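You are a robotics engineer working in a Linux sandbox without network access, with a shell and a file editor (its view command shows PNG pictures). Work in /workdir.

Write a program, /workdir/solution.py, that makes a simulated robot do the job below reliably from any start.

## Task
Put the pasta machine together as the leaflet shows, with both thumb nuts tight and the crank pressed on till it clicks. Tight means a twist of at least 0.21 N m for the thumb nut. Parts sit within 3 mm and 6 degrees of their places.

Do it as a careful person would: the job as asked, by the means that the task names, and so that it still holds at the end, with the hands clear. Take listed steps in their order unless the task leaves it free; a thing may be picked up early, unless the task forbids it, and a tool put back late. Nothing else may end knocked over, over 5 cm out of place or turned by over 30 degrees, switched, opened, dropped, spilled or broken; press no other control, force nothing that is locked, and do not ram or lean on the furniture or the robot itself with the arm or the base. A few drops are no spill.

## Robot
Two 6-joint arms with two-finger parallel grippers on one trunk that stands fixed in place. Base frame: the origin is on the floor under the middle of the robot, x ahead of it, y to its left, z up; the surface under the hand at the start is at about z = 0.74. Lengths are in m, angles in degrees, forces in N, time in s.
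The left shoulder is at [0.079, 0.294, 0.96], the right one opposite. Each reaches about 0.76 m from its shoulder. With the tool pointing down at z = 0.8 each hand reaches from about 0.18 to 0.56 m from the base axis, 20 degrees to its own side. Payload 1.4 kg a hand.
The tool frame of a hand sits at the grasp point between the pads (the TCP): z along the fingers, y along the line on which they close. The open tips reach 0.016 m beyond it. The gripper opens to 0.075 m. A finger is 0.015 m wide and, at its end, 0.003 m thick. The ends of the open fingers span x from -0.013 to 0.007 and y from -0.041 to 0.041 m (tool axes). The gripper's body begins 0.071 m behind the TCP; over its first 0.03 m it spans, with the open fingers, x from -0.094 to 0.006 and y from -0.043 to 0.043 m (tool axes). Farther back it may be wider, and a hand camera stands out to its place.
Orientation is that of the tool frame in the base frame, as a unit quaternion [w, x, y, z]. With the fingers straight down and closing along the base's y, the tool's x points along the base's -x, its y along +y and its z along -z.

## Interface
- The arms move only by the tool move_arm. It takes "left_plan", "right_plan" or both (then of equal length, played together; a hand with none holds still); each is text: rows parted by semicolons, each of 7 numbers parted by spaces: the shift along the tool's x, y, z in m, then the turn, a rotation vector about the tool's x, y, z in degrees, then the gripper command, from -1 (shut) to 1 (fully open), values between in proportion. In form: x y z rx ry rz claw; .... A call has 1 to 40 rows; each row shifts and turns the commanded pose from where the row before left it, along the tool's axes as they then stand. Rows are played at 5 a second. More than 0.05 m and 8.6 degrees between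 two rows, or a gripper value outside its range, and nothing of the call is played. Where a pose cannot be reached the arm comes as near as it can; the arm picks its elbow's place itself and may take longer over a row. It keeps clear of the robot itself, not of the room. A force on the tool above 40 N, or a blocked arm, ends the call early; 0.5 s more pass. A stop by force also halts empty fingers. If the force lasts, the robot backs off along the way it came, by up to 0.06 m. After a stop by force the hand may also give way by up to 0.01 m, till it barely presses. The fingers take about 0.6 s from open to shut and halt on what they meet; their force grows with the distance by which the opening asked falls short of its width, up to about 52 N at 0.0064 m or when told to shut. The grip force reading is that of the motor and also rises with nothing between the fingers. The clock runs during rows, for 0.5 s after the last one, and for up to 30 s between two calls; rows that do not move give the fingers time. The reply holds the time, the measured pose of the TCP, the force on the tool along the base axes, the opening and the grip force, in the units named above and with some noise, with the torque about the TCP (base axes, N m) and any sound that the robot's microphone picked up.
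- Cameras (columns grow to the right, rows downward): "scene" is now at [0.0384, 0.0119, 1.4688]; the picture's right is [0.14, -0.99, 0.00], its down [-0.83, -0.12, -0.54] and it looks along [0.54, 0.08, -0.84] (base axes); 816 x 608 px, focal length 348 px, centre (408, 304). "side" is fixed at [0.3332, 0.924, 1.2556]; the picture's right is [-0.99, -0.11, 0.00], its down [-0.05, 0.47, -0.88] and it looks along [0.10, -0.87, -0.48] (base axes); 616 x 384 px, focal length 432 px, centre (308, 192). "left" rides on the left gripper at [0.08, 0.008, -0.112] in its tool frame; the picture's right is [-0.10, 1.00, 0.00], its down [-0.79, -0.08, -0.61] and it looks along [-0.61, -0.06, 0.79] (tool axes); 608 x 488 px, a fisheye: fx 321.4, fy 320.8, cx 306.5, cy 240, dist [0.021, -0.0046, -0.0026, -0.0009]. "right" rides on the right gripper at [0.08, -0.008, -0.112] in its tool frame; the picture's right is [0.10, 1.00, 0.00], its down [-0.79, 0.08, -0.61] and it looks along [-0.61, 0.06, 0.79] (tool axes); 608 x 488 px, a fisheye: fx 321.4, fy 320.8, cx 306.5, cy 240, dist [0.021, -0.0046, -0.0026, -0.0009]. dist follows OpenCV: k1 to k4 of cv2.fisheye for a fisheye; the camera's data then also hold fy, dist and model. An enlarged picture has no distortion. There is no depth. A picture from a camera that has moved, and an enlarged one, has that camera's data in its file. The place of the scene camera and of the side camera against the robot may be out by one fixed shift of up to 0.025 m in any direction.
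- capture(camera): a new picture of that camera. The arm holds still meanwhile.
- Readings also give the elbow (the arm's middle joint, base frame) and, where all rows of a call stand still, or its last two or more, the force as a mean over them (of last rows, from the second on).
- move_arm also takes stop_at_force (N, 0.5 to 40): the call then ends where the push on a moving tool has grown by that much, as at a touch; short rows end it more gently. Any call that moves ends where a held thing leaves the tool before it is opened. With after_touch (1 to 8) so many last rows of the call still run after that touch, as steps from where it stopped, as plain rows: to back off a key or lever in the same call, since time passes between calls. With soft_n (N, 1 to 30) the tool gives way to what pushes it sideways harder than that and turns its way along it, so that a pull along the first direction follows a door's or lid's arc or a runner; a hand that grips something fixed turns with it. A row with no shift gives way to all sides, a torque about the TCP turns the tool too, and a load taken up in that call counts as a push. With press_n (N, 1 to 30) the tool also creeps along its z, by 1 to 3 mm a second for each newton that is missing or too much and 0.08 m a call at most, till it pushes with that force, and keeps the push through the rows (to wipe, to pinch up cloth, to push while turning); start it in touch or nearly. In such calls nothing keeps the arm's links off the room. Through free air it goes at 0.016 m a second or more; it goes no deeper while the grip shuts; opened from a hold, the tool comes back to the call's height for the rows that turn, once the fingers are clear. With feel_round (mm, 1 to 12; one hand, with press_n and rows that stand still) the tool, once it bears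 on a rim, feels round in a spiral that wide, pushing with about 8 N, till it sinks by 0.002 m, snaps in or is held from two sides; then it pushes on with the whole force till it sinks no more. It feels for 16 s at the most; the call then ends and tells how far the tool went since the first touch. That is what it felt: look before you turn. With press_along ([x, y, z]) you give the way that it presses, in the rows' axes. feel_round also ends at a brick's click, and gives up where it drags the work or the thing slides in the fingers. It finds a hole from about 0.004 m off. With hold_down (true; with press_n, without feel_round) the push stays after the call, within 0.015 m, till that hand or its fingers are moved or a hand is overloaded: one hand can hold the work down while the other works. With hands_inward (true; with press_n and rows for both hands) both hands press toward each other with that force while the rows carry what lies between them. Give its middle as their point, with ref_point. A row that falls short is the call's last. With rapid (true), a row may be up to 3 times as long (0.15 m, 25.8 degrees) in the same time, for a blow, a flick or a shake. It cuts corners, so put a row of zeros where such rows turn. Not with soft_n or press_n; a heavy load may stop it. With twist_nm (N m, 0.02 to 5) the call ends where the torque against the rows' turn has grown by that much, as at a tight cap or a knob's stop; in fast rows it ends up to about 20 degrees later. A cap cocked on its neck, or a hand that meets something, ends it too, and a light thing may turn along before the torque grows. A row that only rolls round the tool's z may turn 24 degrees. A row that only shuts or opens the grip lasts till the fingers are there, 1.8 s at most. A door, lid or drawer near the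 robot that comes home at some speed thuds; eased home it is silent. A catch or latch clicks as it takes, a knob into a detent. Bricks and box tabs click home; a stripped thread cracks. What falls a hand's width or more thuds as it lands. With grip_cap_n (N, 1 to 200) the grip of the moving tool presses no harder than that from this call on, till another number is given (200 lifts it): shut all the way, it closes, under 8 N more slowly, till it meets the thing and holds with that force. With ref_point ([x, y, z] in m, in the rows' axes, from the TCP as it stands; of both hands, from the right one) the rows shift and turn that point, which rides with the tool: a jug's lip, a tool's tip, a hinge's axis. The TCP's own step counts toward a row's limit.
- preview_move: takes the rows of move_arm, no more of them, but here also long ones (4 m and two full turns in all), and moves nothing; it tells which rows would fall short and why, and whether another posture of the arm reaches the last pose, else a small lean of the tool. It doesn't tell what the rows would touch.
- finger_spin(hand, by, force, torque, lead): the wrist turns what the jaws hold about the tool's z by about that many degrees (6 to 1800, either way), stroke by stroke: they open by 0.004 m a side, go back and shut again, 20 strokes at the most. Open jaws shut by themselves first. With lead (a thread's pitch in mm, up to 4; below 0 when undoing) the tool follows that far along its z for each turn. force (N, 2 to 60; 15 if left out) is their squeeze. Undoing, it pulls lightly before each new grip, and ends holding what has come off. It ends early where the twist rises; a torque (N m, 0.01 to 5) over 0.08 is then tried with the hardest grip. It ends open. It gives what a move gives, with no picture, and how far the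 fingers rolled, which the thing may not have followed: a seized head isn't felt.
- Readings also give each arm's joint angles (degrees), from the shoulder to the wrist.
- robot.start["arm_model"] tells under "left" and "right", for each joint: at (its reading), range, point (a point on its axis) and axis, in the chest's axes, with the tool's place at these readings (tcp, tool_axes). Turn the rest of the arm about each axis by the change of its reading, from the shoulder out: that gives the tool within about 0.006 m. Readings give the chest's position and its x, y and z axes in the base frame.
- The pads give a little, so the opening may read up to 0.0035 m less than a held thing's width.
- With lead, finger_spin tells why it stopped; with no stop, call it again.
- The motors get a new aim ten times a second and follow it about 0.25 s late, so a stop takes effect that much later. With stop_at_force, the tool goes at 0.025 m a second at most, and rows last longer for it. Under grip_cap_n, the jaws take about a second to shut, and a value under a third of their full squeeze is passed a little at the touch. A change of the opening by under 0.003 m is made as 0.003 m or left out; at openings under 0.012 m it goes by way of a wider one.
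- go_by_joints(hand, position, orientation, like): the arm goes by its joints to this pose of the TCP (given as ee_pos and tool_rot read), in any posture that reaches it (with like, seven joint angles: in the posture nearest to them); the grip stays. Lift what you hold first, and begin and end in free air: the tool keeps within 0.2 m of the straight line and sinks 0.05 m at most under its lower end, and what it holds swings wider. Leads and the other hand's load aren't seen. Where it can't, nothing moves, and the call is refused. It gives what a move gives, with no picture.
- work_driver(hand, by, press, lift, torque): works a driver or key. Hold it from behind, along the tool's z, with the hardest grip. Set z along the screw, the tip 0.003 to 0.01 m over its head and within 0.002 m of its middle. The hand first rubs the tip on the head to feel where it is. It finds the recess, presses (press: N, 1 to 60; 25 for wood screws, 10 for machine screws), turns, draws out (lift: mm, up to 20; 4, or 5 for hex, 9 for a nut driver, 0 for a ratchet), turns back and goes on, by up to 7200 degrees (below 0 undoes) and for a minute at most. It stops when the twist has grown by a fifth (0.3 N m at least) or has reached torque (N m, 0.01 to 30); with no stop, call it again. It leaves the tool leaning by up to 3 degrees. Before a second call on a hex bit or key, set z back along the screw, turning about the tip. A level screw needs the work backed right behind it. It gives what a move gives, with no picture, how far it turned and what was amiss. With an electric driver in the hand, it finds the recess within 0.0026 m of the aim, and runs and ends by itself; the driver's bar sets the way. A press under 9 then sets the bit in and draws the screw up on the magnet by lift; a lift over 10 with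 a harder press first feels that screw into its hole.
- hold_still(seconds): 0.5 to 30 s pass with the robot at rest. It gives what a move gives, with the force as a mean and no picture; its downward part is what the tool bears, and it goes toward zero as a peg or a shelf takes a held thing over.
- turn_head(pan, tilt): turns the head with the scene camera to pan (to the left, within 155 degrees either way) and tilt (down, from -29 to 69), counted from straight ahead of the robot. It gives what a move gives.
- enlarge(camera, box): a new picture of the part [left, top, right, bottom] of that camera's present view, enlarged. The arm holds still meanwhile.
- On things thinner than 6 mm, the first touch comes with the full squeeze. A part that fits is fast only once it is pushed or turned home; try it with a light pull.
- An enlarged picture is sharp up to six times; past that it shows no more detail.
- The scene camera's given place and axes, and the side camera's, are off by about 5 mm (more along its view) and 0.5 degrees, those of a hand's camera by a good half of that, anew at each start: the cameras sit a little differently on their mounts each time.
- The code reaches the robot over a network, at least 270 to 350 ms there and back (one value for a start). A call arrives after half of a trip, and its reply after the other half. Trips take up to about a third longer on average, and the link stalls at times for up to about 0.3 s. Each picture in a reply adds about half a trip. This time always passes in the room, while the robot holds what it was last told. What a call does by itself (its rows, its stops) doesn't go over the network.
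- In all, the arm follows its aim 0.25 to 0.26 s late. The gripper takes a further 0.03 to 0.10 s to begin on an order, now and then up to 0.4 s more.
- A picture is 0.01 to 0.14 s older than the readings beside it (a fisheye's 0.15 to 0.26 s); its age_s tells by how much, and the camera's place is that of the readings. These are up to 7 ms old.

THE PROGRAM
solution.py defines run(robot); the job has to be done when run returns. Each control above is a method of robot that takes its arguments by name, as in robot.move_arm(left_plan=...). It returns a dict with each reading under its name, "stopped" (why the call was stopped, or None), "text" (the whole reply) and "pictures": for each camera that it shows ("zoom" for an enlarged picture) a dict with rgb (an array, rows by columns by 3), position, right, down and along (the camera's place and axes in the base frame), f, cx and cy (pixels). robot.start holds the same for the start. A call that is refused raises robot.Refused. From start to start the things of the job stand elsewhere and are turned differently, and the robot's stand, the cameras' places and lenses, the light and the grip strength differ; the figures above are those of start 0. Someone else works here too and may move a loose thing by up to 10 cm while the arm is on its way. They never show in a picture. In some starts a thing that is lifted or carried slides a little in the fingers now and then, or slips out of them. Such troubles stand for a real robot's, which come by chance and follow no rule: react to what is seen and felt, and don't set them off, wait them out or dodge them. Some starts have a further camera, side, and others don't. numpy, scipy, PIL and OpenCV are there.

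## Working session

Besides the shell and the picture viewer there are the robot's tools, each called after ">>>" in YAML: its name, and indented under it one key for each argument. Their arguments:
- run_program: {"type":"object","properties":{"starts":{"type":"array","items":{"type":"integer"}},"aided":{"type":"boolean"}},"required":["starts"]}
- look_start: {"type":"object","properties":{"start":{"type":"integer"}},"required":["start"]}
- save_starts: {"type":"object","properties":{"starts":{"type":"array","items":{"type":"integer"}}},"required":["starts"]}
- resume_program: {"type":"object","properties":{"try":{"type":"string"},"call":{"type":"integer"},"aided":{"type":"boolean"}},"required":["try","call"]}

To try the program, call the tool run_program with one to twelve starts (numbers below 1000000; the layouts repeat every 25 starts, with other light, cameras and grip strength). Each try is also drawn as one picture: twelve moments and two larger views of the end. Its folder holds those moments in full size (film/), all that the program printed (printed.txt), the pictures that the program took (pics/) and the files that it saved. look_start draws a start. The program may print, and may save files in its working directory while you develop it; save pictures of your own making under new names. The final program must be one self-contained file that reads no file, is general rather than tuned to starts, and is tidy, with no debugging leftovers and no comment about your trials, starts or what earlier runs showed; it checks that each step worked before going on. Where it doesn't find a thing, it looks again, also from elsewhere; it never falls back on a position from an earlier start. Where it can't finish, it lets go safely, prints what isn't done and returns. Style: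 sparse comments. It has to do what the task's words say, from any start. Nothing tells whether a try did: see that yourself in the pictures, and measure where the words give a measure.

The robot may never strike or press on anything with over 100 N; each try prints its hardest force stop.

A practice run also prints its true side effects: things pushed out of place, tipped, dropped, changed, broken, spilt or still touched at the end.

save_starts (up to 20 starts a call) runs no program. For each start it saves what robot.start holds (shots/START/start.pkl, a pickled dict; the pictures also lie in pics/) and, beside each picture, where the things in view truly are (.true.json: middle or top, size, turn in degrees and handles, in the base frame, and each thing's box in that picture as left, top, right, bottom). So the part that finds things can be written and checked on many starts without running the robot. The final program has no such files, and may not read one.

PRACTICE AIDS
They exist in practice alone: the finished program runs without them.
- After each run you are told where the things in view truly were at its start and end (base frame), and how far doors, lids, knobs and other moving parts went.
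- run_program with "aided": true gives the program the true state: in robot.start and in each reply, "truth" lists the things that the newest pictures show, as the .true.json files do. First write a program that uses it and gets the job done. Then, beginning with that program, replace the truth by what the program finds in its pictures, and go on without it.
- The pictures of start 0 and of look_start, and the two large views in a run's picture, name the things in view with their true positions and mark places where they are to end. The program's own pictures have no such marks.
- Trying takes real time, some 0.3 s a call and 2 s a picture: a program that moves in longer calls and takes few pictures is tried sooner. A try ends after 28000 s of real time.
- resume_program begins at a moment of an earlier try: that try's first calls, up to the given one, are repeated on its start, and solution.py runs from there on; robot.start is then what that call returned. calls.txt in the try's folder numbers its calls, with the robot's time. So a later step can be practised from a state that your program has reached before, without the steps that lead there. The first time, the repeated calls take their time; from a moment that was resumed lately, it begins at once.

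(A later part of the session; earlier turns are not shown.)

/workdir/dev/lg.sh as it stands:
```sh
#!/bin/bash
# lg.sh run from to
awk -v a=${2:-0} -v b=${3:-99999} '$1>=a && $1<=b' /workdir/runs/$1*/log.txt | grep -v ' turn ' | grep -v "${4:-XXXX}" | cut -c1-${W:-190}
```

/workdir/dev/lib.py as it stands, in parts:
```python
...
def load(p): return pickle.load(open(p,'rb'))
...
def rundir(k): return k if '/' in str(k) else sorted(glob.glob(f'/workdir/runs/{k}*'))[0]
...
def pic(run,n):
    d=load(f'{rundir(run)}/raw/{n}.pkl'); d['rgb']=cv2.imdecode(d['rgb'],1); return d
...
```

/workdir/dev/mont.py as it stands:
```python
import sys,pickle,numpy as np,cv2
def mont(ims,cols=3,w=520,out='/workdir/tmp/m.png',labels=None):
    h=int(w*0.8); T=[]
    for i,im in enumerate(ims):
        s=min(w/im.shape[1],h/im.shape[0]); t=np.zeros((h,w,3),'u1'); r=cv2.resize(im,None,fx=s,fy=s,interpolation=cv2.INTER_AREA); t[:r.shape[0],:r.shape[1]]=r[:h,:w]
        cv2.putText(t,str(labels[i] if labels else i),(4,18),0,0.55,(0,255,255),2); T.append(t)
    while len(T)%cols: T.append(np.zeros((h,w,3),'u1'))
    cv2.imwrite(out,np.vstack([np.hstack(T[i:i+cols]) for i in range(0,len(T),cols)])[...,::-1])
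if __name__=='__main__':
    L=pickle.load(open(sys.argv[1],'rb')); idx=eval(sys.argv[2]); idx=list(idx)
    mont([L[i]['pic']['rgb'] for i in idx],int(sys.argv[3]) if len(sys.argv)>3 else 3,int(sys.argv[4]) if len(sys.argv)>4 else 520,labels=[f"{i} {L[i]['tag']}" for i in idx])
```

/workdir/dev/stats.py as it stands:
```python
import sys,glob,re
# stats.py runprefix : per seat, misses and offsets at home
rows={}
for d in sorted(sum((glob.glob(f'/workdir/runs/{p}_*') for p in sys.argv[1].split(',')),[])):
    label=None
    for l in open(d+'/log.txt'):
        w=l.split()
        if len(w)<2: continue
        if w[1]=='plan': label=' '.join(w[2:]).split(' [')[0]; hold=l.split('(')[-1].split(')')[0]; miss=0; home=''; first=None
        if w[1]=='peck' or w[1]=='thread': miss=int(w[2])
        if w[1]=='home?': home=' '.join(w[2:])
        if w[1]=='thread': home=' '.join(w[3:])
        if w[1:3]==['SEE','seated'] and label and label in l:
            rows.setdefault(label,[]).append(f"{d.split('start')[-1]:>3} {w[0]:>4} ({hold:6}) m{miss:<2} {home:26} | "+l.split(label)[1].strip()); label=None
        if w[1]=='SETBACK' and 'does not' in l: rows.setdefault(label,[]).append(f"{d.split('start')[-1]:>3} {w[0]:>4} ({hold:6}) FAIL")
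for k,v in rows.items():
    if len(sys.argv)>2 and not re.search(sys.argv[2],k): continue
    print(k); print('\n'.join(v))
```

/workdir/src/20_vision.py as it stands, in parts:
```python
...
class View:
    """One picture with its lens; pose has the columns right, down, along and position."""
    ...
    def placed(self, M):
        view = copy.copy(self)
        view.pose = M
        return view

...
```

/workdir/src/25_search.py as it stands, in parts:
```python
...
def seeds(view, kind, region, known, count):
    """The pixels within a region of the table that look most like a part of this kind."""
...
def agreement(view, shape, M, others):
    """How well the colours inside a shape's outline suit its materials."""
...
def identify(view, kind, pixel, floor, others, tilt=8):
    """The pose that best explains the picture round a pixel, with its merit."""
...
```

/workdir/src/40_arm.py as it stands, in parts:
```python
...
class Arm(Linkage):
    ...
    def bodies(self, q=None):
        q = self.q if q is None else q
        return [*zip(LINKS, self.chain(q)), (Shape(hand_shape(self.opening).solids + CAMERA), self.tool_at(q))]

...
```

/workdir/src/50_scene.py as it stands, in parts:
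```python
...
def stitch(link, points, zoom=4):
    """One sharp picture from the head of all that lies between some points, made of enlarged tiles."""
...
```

View /workdir/tmp/m.png

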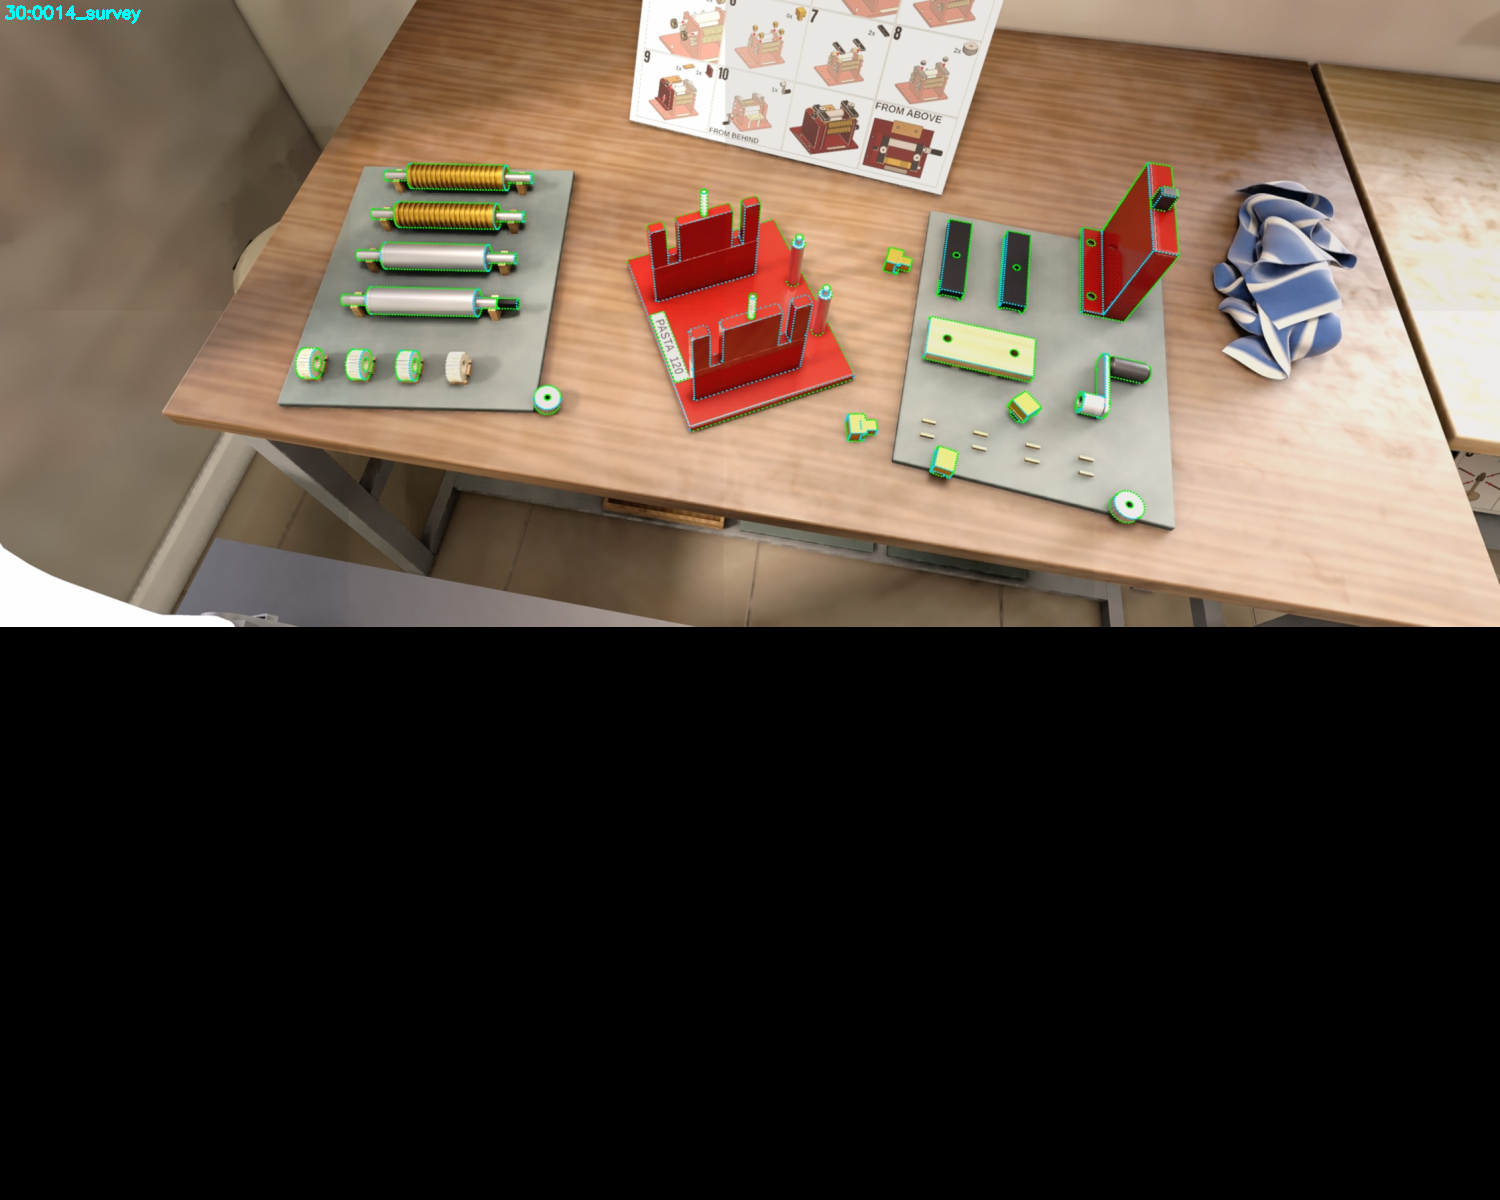

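```bash
cd /workdir/dev; cat >> lib.py <<'EOF'
def restitch(run,n,scene):
    """the stitched survey picture that ended at call n"""
    d=rundir(run); L=[l.split()[:2] for l in open(d+'/raw.txt')]; L={int(a):b for a,b in L}; k=n
    while L.get(k)!='enlarge': k-=1
    while L.get(k)=='enlarge': k-=1
    class Lk:
        i=k-1
        def picture(s,*a): s.i+=1; return pic(d,s.i)
    corners=np.c_[np.tile(scene.region,(2,1)),np.repeat([TABLE_Z,TABLE_Z+0.1],4)]
    return View(stitch(Lk(),corners),scene.white).placed(scene.eye)
def job_at(run,n):
    d=rundir(run); cks=sorted(int(f.split('/')[-1][:-4]) for f in glob.glob(d+'/ck/*.pkl')); return load(f'{d}/ck/{max([c for c in cks if c<=n] or cks[:1])}.pkl')[0]
EOF
cat > /tmp/a.py <<'EOF'
from lib import *
job=job_at('038_start30',14); sc=job.scene; v=restitch('038_start30',14,sc)
kind=KINDS['gear']; known=[b for b in sc.bodies() if b[0] is not kind.shape]
for px in seeds(v,kind,sc.region,known,19):
    m,M=identify(v,kind,px,sc.floor,known); c=np.log(cv2.blur(v.image,(9,9))[int(px[1]),int(px[0])]/v.white+.05)
    print(px,round(m,2),'g %.2f pink %.2f warm %.2f'%(c[1],c[0]+c[2]-2*c[1],c[0]-c[2]), None if M is None else round(agreement(v,kind.shape,M,known),2))
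print(v.image.shape)
k=v.image.shape[1]/1500
x,y=int(458*k),int(367*k); c=np.log(v.image[y-15:y+15,x-12:x+12].reshape(-1,3)/v.white+.05); print(x,y,np.percentile(c[:,1],[20,50,80]),np.percentile(c[:,0]+c[:,2]-2*c[:,1],[20,50,80]),np.percentile(c[:,0]-c[:,2],[20,50,80]))
print(identify(v,kind,np.array([x,y]),sc.floor,known)[0])
EOF
PYTHONPATH=$PYTHONPATH:. python3 /tmp/a.py
```

```text
[614. 730.] 0.41 g 0.55 pink 0.02 warm 0.08 0.63
[2610.  830.] 0.05 g 0.47 pink 0.10 warm 0.13 0.58
[2654.  868.] 0.06 g 0.49 pink 0.09 warm 0.11 0.79
[716. 738.] 0.38 g 0.51 pink 0.06 warm 0.01 0.48
[2572.  934.] 0.05 g 0.44 pink 0.10 warm 0.19 0.62
[2106. 1090.] 0.08 g 0.27 pink 0.14 warm 0.35 0.4
[2664.  954.] 0.04 g 0.48 pink 0.07 warm 0.13 0.74
[2556. 1164.] 0.11 g 0.37 pink 0.13 warm 0.26 0.43
[2614. 1190.] 0.09 g 0.37 pink 0.14 warm 0.29 0.41
[470. 892.] 0.11 g 0.00 pink 0.06 warm 0.15 0.34
[814. 748.] 0.36 g 0.50 pink 0.03 warm 0.06 0.47
[1974. 1066.] 0.11 g 0.29 pink 0.14 warm 0.35 0.37
[2180. 1118.] 0.08 g 0.19 pink 0.12 warm 0.35 0.28
[2048. 1082.] 0.08 g 0.31 pink 0.14 warm 0.33 0.27
[1882. 1052.] 0.08 g 0.25 pink 0.13 warm 0.37 0.36
[1064.  660.] 0.1 g 0.26 pink 0.04 warm 0.04 0.23
[2484. 1154.] 0.11 g 0.33 pink 0.15 warm 0.28 0.4
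[1804. 1046.] 0.08 g 0.21 pink 0.13 warm 0.36 0.26
[1866.  560.] 0.16 g 0.19 pink 0.05 warm 0.06 0.42
(1260, 3016, 3)
920 737 [0.2444 0.4889 0.5144] [0.0071 0.0324 0.0777] [-0.0077  0.064   0.2897]
0.35809945753740685
```

```bash
cd /workdir/dev; cat t_scene.py; cat t_parts.py | head -30; ls ../data; for s in 26 27 28 29 30 31 32 33; do grep -c SURVEY ../runs/038_start$s/log.txt; done | xargs
```

```text
from lib import *
from multiprocessing import Pool
cv2.setNumThreads(1)
def one(s):
    p,m=mosaic(s); sc=Scene(); t=time.time(); ok=sc.find_bench(p); v=View(m,sc.white)
    px=v.pixels(np.c_[np.tile(sc.region,(2,1)),np.repeat([TABLE_Z,TABLE_Z+.1],4)]); lo=np.maximum(px.min(0),0).astype(int)//16*16; hi=px.max(0).astype(int)
    v.image=v.image[lo[1]:hi[1],lo[0]:hi[0]].copy(); v.centre=v.centre-lo; sc.read(v,[]); v=v.placed(sc.eye); C=true_frame(s)@inv(sc.frame); errs=[]; worst=0
    for t_ in truth(s):
        k=[k for k in PARTS if k in t_['name']]
        if k:
            d=min([norm(apply(C,p.middle)-t_['centre']) for p in sc.parts if p.kind.name==k[0]]+[9])
            if d>.009: errs.append((k[0][:5],int(d*1e3)))
            else: worst=max(worst,d)
    print(s,ok,len(sc.parts),len(sc.spots),len(sc.cloth),'%.0fs'%(time.time()-t),((sc.frame-true_frame(s))[:2,3]*1e3).round(),round(worst*1e3,1),errs,flush=True)
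    im=draw(v,[p.body for p in sc.parts]+[(SHAPES['mat'],M) for M in sc.mats],1,[(FRAME,sc.frame)]+sc.fixtures,.75)
    for xy,r in sc.spots: cv2.polylines(im,[v.pixels(np.c_[circle(xy,r),[MAT_Z]*24]).astype('i4')],True,(255,0,255),2)
    for q in v.pixels(sc.cloth[:len(sc.cloth)//2]): cv2.circle(im,tuple(q.astype(int)),2,(255,255,0),-1)
    cv2.imwrite(f'tmp/parts{s}.png',im[...,::-1]); pickle.dump(sc,open(f'data/scene{s}.pkl','wb'))
if __name__=='__main__': Pool(2).map(one,eval(sys.argv[1]),1)
from lib import *
from multiprocessing import Pool
cv2.setNumThreads(1)
B=load('data/bench.pkl'); cams=load('data/cams.pkl')
COUNTS={'guard':1,'grooved roller':2,'feed table':1,'keeper':2,'drive roller':1,'smooth roller':1,'block':4,'gear':4,'crank':1,'nut':2}
def setup(s):
    p,m=mosaic(s); v=View(m,B[s][0]); C=cams[s]@inv(v.pose); v=v.placed(cams[s]); F=true_frame(s)
    mats=[]
    for M in B[s][1][2:]:
        eye=View(p).pose[:3,3]; q=v.on_plane(View(m).pixels(M[:3,3]),TABLE_Z)[0]; M=pose(M,q); mats.append(fit(v,SHAPES['mat'],M,(4,4,.1,.1,.1,2),blur=3*MM).pose)
    mats.sort(key=lambda M:heading(M[:3,3])); d=mats[1][:3,3]-mats[0][:3,3]; Bn=turn(Z,heading(d)-90)
    pts=apply(inv(Bn),np.vstack([apply(M,SHAPES['mat'].corners) for M in mats])); lo,hi=pts.min(0)-[.06,.15,0],pts.max(0)+.15
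    reg=apply(Bn,[(lo[0],lo[1],0),(hi[0],lo[1],0),(hi[0],hi[1],0),(lo[0],hi[1],0)])[:,:2]
    px=v.pixels(np.c_[reg,np.full(len(reg),MAT_Z)]); lo=np.maximum(px.min(0),0).astype(int)//16*16; hi=px.max(0).astype(int)
    v.image=v.image[lo[1]:hi[1],lo[0]:hi[0]].copy(); v.centre=v.centre-lo; v.cache={}
    def floor(xy): return MAT_Z if any((np.abs(apply(inv(M),[*xy,0])[:2])<SHAPES['mat'].hi[:2]).all() for M in mats) else TABLE_Z
    L=B[s][1][1]; L=fit(v,SHAPES['leaflet'],L,(20,20,1,1,1,3),blur=12*MM).pose
    return v,reg,floor,[(SHAPES['stand'],np.eye(4)),(SHAPES['frame'],F),(SHAPES['leaflet'],L)],mats
def one(s):
    v,reg,floor,known,mats=setup(s); t=time.time(); out=f'{s:2d} '; res=[]
    for k,n in COUNTS.items():
        r=search(v,KINDS[k],n,reg,floor,known); out+=k[:2]+':'+','.join('%02d'%(100*x[0]) for x in r[:n])+'|'+('%02d '%(100*r[n][0]) if len(r)>n else '-- ')
        good=[(m,M) for m,M in r[:n] if m>.2]; known+=[(SHAPES[k],M) for _,M in good]; res+=[(k,m,M) for m,M in good]
    errs=[]
    for t_ in truth(s):
        k=[k for k in COUNTS if k in t_['name']]
        if k:
            d=min([norm(apply(M,SHAPES[kk].middle)-t_['centre']) for kk,m,M in res if kk==k[0]]+[9])
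            if d>.008: errs.append((k[0][:5],int(d*1e3)))
    print(out,'%.0fs'%(time.time()-t),errs,flush=True)
bench.pkl
cams.pkl
colours.pkl
handerr.pkl
obs3.pkl
partposes.pkl
parts.pkl
scene0.pkl
scene1.pkl
scene10.pkl
scene11.pkl
scene12.pkl
scene13.pkl
scene14.pkl
scene15.pkl
scene16.pkl
scene17.pkl
scene18.pkl
scene19.pkl
scene2.pkl
scene20.pkl
scene21.pkl
scene22.pkl
scene24.pkl
scene3.pkl
scene5.pkl
scene6.pkl
scene7.pkl
scene8.pkl
scene9.pkl
14 13 18 12 12 7 5 13
```

```bash
cd /workdir; python3 dev/stats.py 038 gear | cut -c1-150; W=170 dev/lg.sh 038_start26 155 228 'XXXX' | head -70
```

```text
lower front gear
 26  207 (0 12  ) FAIL
 26  321 (0 12  ) FAIL
 26  364 (0 16  ) m0  -0.60 [0.00 -0.37 2.18]    | 0.58 [-0.12 0.95 1.72] [-0.00 -0.43 0.07]
 27  223 (0 12  ) FAIL
 27  290 (0 12  ) m0  -0.13 [0.00 0.42 -1.06]    | 0.73 [0.44 -0.12 -0.63] [-0.00 -0.31 0.68]
 28  163 (0 12  ) m4  -0.19 [0.00 -0.50 -0.83]   | 0.46 [0.23 -0.21 -2.00] [0.00 0.87 -0.35]
 29  168 (0 12  ) m8  1.73 [0.00 0.18 -4.28]     | 0.55 [-0.09 0.22 -1.02] [-0.00 1.11 0.31]
 31  234 (0 12  ) m0  0.48 [0.00 0.48 -2.17]     | 0 [0.00 0.00 -0.00] [0.00 0.00 -0.00]
 32  158 (0 12  ) m0  -0.17 [0.00 0.17 -2.35]    | 0.44 [-0.02 0.07 -1.82] [0.00 0.70 0.25]
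 33  196 (0 14  ) m0  -0.20 [0.00 -0.45 -1.64]   | 0.67 [0.42 -0.21 -0.04] [0.00 0.50 -0.28]
lower back gear
 26  268 (0 12  ) m13 -0.24 [0.00 -0.16 -2.35]   | 0.43 [0.28 -0.06 -1.59] [-0.00 1.21 0.04]
 27  268 (0 12  ) m4  0.99 [0.00 -1.21 -1.81]    | 0.45 [0.16 -0.09 -1.68] [0.00 1.42 0.06]
 28  187 (0 12  ) m0  -1.61 [0.00 0.09 -0.60]    | 0.40 [0.32 0.19 -1.90] [0.00 1.10 0.19]
 31  208 (0 12  ) m0  0.30 [0.00 0.27 -2.31]     | 0.41 [0.75 0.26 -1.07] [0.00 1.06 -0.40]
 32  181 (0 12  ) m0  -0.47 [0.00 -0.05 -1.98]   | 0.44 [0.22 -0.01 -1.83] [0.00 1.08 -0.04]
 33  175 (0 14  ) m1  -0.07757 [0.00 -0.25 -1.09] | 0.63 [0.23 -0.32 -0.22] [-0.00 0.98 0.46]
upper back gear
 27  365 (0 12  ) m1  -0.32 [0.00 -0.38 -1.57]   | 0.53 [0.79 -0.13 -0.64] [0.00 0.95 0.19]
 28  283 (0 12  ) m0  -1.28 [0.00 0.87 -0.35]    | 0.50 [0.60 0.27 -0.88] [0.00 1.17 0.25]
 31  392 (0 12  ) m4  -0.25 [0.00 -0.89 0.14]    | 0.53 [0.55 0.32 -1.10] [0.00 -0.53 1.33]
 32  298 (0 12  ) m0  -0.89 [0.00 0.38 0.44]     | 0.52 [0.35 0.23 -0.77] [0.00 0.59 0.04]
 33  265 (0 14  ) m0  0.07903 [0.00 0.46 -1.47]  | 0.68 [0.24 0.47 -0.35] [0.00 0.89 -0.23]
upper front gear
 28  260 (0 12  ) m0  -1.20 [0.00 -0.19 -0.95]   | 0.52 [0.62 -0.32 -1.59] [0.00 0.48 0.01]
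 31  501 (0 20  ) m0  1.53 [0.00 0.40 -1.09]     | 0.53 [-3.68 0.41 -1.72] [-0.00 -0.96 -0.53]
 32  276 (0 12  ) m15 -0.10 [0.00 -0.17 0.02]    | 0.48 [-0.01 -0.39 -1.96] [-0.00 0.90 0.51]
 33  285 (0 14  ) m0  -0.02642 [0.00 -0.47 -0.82] | 0.67 [0.24 -0.11 -0.37] [-0.00 1.12 -0.03]
front gear side block
 28  308 (0 1   ) m1  0.84 [-0.30 -0.64 0.00]    | 0.67 [-0.22 -0.40 -0.86] [-0.23 1.16 0.09]
 31  568 (1 70  ) m0  -0.35 [0.97 0.25 0.00]     | 0.65 [1.76 0.07 0.89] [-0.27 0.08 -0.02]
 32  371 (1 70  ) m1  -0.57 [1.08 0.11 0.00]     | 0.75 [1.50 0.11 -0.02] [0.05 -2.13 -0.50]
 33  330 (1 141 ) m1  1.12 [0.25 -0.45 0.00]     | 0.57 [0.26 -0.23 0.81] [-0.73 -0.94 -0.51]
back gear side block
 28  335 (0 1   ) m1  -0.84 [-0.23 -0.01 0.00]   | 0.65 [-0.65 0.42 0.02] [-0.61 1.01 0.38]
 31  601 (0 132 ) m4  0.14 [0.07 -0.39 0.00]     | 0 [-0.00 -0.00 0.00] [0.00 0.00 -0.00]
 33  379 (1 138 ) m1  0.04249 [0.13 -0.13 0.00]  | 0.49 [0.30 -1.45 1.11] [-1.33 0.68 0.42]
gear side keeper
 28  466 (0 86  ) m11 1.43 [0.28 -1.61 0.00]     | 0.75 [0.28 -1.44 0.51] [-0.04 0.04 -0.07]
 31  653 (1 44  ) m0  0.06365 [0.59 -1.09 0.00]  | 0.80 [0.50 -2.13 0.92] [0.01 -0.11 0.05]
 33  424 (1 46  ) m0  0.04614 [0.21 0.96 0.00]   | 0.70 [0.16 1.34 -0.22] [-0.07 -0.12 -0.02]
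gear side nut
 28  553 (0 0   ) m0  5.63 6.54 [1.39 -1.27 0.00] | 0.74 [-0.30 0.76 6.16] [-0.47 -0.91 0.00]
 31  874 (0 7   ) m2  7.44 8.31 [0.98 -1.00 0.00] | 0.67 [-0.35 -0.06 7.93] [-0.93 -0.24 0.00]
157 SEE seated lower back roller 0.45 [0.48 0.35 0.09] [0.00 0.66 -0.06]
157 MARK lower back roller t=285 real=394 cpu=52
157 plan lower front gear [0.28 0.46 0.76] 0.90 (0 12) False
159 SEE spot gear 0.38 0.62 [-0.71 0.71 0.64] 1.65
163 at grip [-0.72 -0.38 0.19] [0.25 0.30 -0.08 -0.06 0.03 0.03]
164 gripped 29.10 31.00 [-0.63 0.05 0.63]
165 lifted 29.10 [0.32 0.13 -0.11 -0.12 0.00 0.14] [-2.10 -0.80 -1.30]
165 MARK taken t=298 real=407 cpu=52
167 SEE held gear 0.49 [0.55 -0.59 -0.50] [-0.00 -0.91 -0.57]
167 SEE aim 0.43 [0.31 -0.41 1.59] [-0.03 0.51 -0.03]
170 hover 23.94 [0.00 0.61 0.62] [0.21 -0.10 -0.11 0.10 0.09 0.15]
171 SEE held gear 0.44 [-0.35 -0.17 0.86] [0.00 0.64 0.17]
171 SEE aim 0.34 [0.84 0.86 0.11] [-0.08 -0.12 -0.02]
171 MARK hover t=305 real=420 cpu=55
172 peck 0 19.00 11.00 -> 15.94 [0.00 0.00 -0.00] [0.00 -0.06 -0.73] [0.06 1.33 0.05]
173 peck 1 15.94 8.94 -> 16.71 [0.00 0.37 0.41] [0.00 2.00 0.55] [-0.16 1.98 0.46]
174 peck 2 16.71 9.71 -> 15.70 [0.00 -0.77 -0.07] [0.00 -1.09 -0.40] [0.14 1.74 0.52]
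175 peck 3 15.70 8.70 -> 14.33 [0.00 0.76 -0.58] [0.00 0.03 -1.66] [0.43 1.54 0.26]
176 SEE held gear 0.45 [0.11 -0.08 0.15] [-0.01 -0.82 -0.29]
176 SEE aim 0.40 [-0.42 -1.33 -0.02] [-0.08 0.00 -0.02]
177 peck 4 15.60 8.60 -> 16.60 [-0.00 -0.19 1.08] [0.00 -1.42 0.86] [-0.40 2.36 0.25]
178 peck 5 16.60 9.60 -> 16.78 [0.00 -0.66 -1.04] [0.00 0.16 0.80] [-0.13 1.75 0.29]
179 peck 6 16.78 9.78 -> 16.92 [0.00 1.30 0.35] [0.00 -0.09 -0.79] [0.14 1.83 0.19]
180 peck 7 16.92 9.92 -> 17.04 [-0.00 -1.29 0.67] [0.00 -1.99 -0.15] [0.44 1.94 0.30]
181 SEE held gear 0.37 [-0.84 -0.39 1.06] [-0.00 -0.62 -0.50]
181 SEE aim 0.42 [-0.28 -1.16 0.15] [0.01 -0.01 -0.06]
182 peck 8 19.08 12.08 -> 18.62 [0.00 0.53 -1.46] [0.00 1.68 -0.81] [-0.56 2.09 0.25]
183 peck 9 18.62 11.62 -> 18.69 [0.00 0.63 1.53] [0.00 0.75 1.75] [-0.51 2.14 0.26]
184 peck 10 18.69 11.69 -> 18.57 [0.00 -1.58 -0.74] [0.00 -1.01 0.22] [0.68 2.16 0.25]
185 peck 11 18.57 11.57 -> 18.99 [0.00 1.74 -0.55] [0.00 0.57 -0.32] [-0.01 2.20 0.31]
186 SEE held gear 0.41 [-0.30 0.13 0.42] [0.02 1.27 0.39]
186 SEE aim 0.43 [-0.19 -0.16 0.50] [0.03 0.03 -0.02]
187 peck 12 19.48 12.48 -> 20.40 [-0.00 -0.96 1.65] [0.00 -1.21 1.77] [-0.99 1.92 0.62]
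188 peck 13 20.40 13.40 -> 19.73 [0.00 -0.42 -1.94] [0.00 1.30 -1.96] [0.10 1.71 0.14]
189 peck 14 19.73 12.73 -> 20.20 [0.00 1.68 1.18] [0.00 2.00 1.03] [1.12 1.92 0.42]
190 peck 15 20.20 13.20 -> 19.55 [-0.00 -2.11 0.27] [0.00 -2.48 0.33] [-0.43 1.70 0.32]
191 SEE held gear 0.35 [0.17 -0.29 -0.31] [-0.01 -0.80 -0.24]
191 SEE aim 0.44 [-0.06 -0.11 0.05] [0.00 -0.01 -0.03]
192 peck 16 19.48 12.48 -> 18.77 [0.00 1.42 -1.68] [0.00 1.27 -1.95] [-0.76 1.89 0.05]
193 peck 17 18.77 11.77 -> 19.15 [0.00 0.09 2.27] [0.00 0.26 2.24] [0.51 2.08 0.00]
194 peck 18 19.15 12.15 -> 19.52 [0.00 -1.64 -1.66] [0.00 -0.95 -2.28] [0.78 2.25 0.16]
195 peck 19 19.52 12.52 -> 19.84 [0.00 2.39 0.11] [0.00 2.38 0.04] [-0.75 2.16 0.40]
196 SEE held gear 0.40 [-0.17 0.32 0.01] [-0.02 -0.01 1.12]
196 SEE aim 0.46 [0.27 0.43 0.02] [0.01 -0.03 0.06]
197 peck 20 19.55 12.55 -> 19.21 [-0.00 -1.89 1.57] [0.00 -2.78 0.77] [-0.83 2.17 0.30]
198 peck 21 19.21 12.21 -> 17.51 [0.00 0.34 -2.50] [0.00 0.20 -3.05] [0.87 1.68 0.06]
199 peck 22 17.51 10.51 -> 20.09 [0.00 1.47 2.12] [0.00 2.84 2.27] [0.43 2.65 0.41]
200 peck 23 20.09 13.09 -> 18.75 [0.00 -2.57 -0.58] [0.00 -3.23 -0.24] [-1.32 1.88 0.11]
201 SEE held gear 0.37 [-0.33 -0.48 0.92] [0.01 0.73 -0.61]
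201 SEE aim 0.43 [-0.28 -0.85 0.01] [-0.01 0.00 -0.07]
202 peck 24 19.98 12.98 -> 21.05 [0.00 2.34 -1.34] [0.00 2.09 -0.92] [-0.32 2.27 0.32]
203 peck 25 21.05 14.05 -> 20.12 [-0.00 -0.84 2.62] [0.00 0.61 1.97] [1.11 1.95 0.16]
204 peck 26 20.12 13.12 -> 21.36 [0.00 -1.17 -2.55] [0.00 -1.85 -2.27] [-0.49 2.35 0.59]
205 peck 27 21.36 14.36 -> 20.40 [0.00 2.64 1.11] [0.00 2.55 1.57] [-1.13 1.90 0.08]
206 SEE held gear 0.39 [0.03 0.46 -0.33] [-0.00 -0.10 0.43]
206 SEE aim 0.44 [0.09 0.42 0.10] [0.00 0.01 0.03]
207 SETBACK the lower front gear does not go in
209 SEE held gear 0.52 [1.85 0.45 -3.01] [0.00 0.07 -0.08]
213 laid [0.21 -0.02 -6.15] [0.02 -0.30 6.14]
```

```bash
cd /workdir; rm -f tmp/m.png; cd dev; python3 - <<'EOF'
import glob,cv2
from mont import mont
fs=['038_start26/see/0167_aim','038_start26/see/0171_aim','038_start26/see/0191_aim','038_start33/see/0173_aim','038_start32/see/0261_aim','038_start29/see/0161_aim']
fs=[(glob.glob(f'/workdir/runs/{f}.jpg') or sorted(glob.glob(f'/workdir/runs/{f[:-6]}*aim.jpg')))[0] for f in fs]
mont([cv2.imread(f)[...,::-1] for f in fs],3,520,labels=[f[-20:] for f in fs])
EOF
```

```text
(no output)
```

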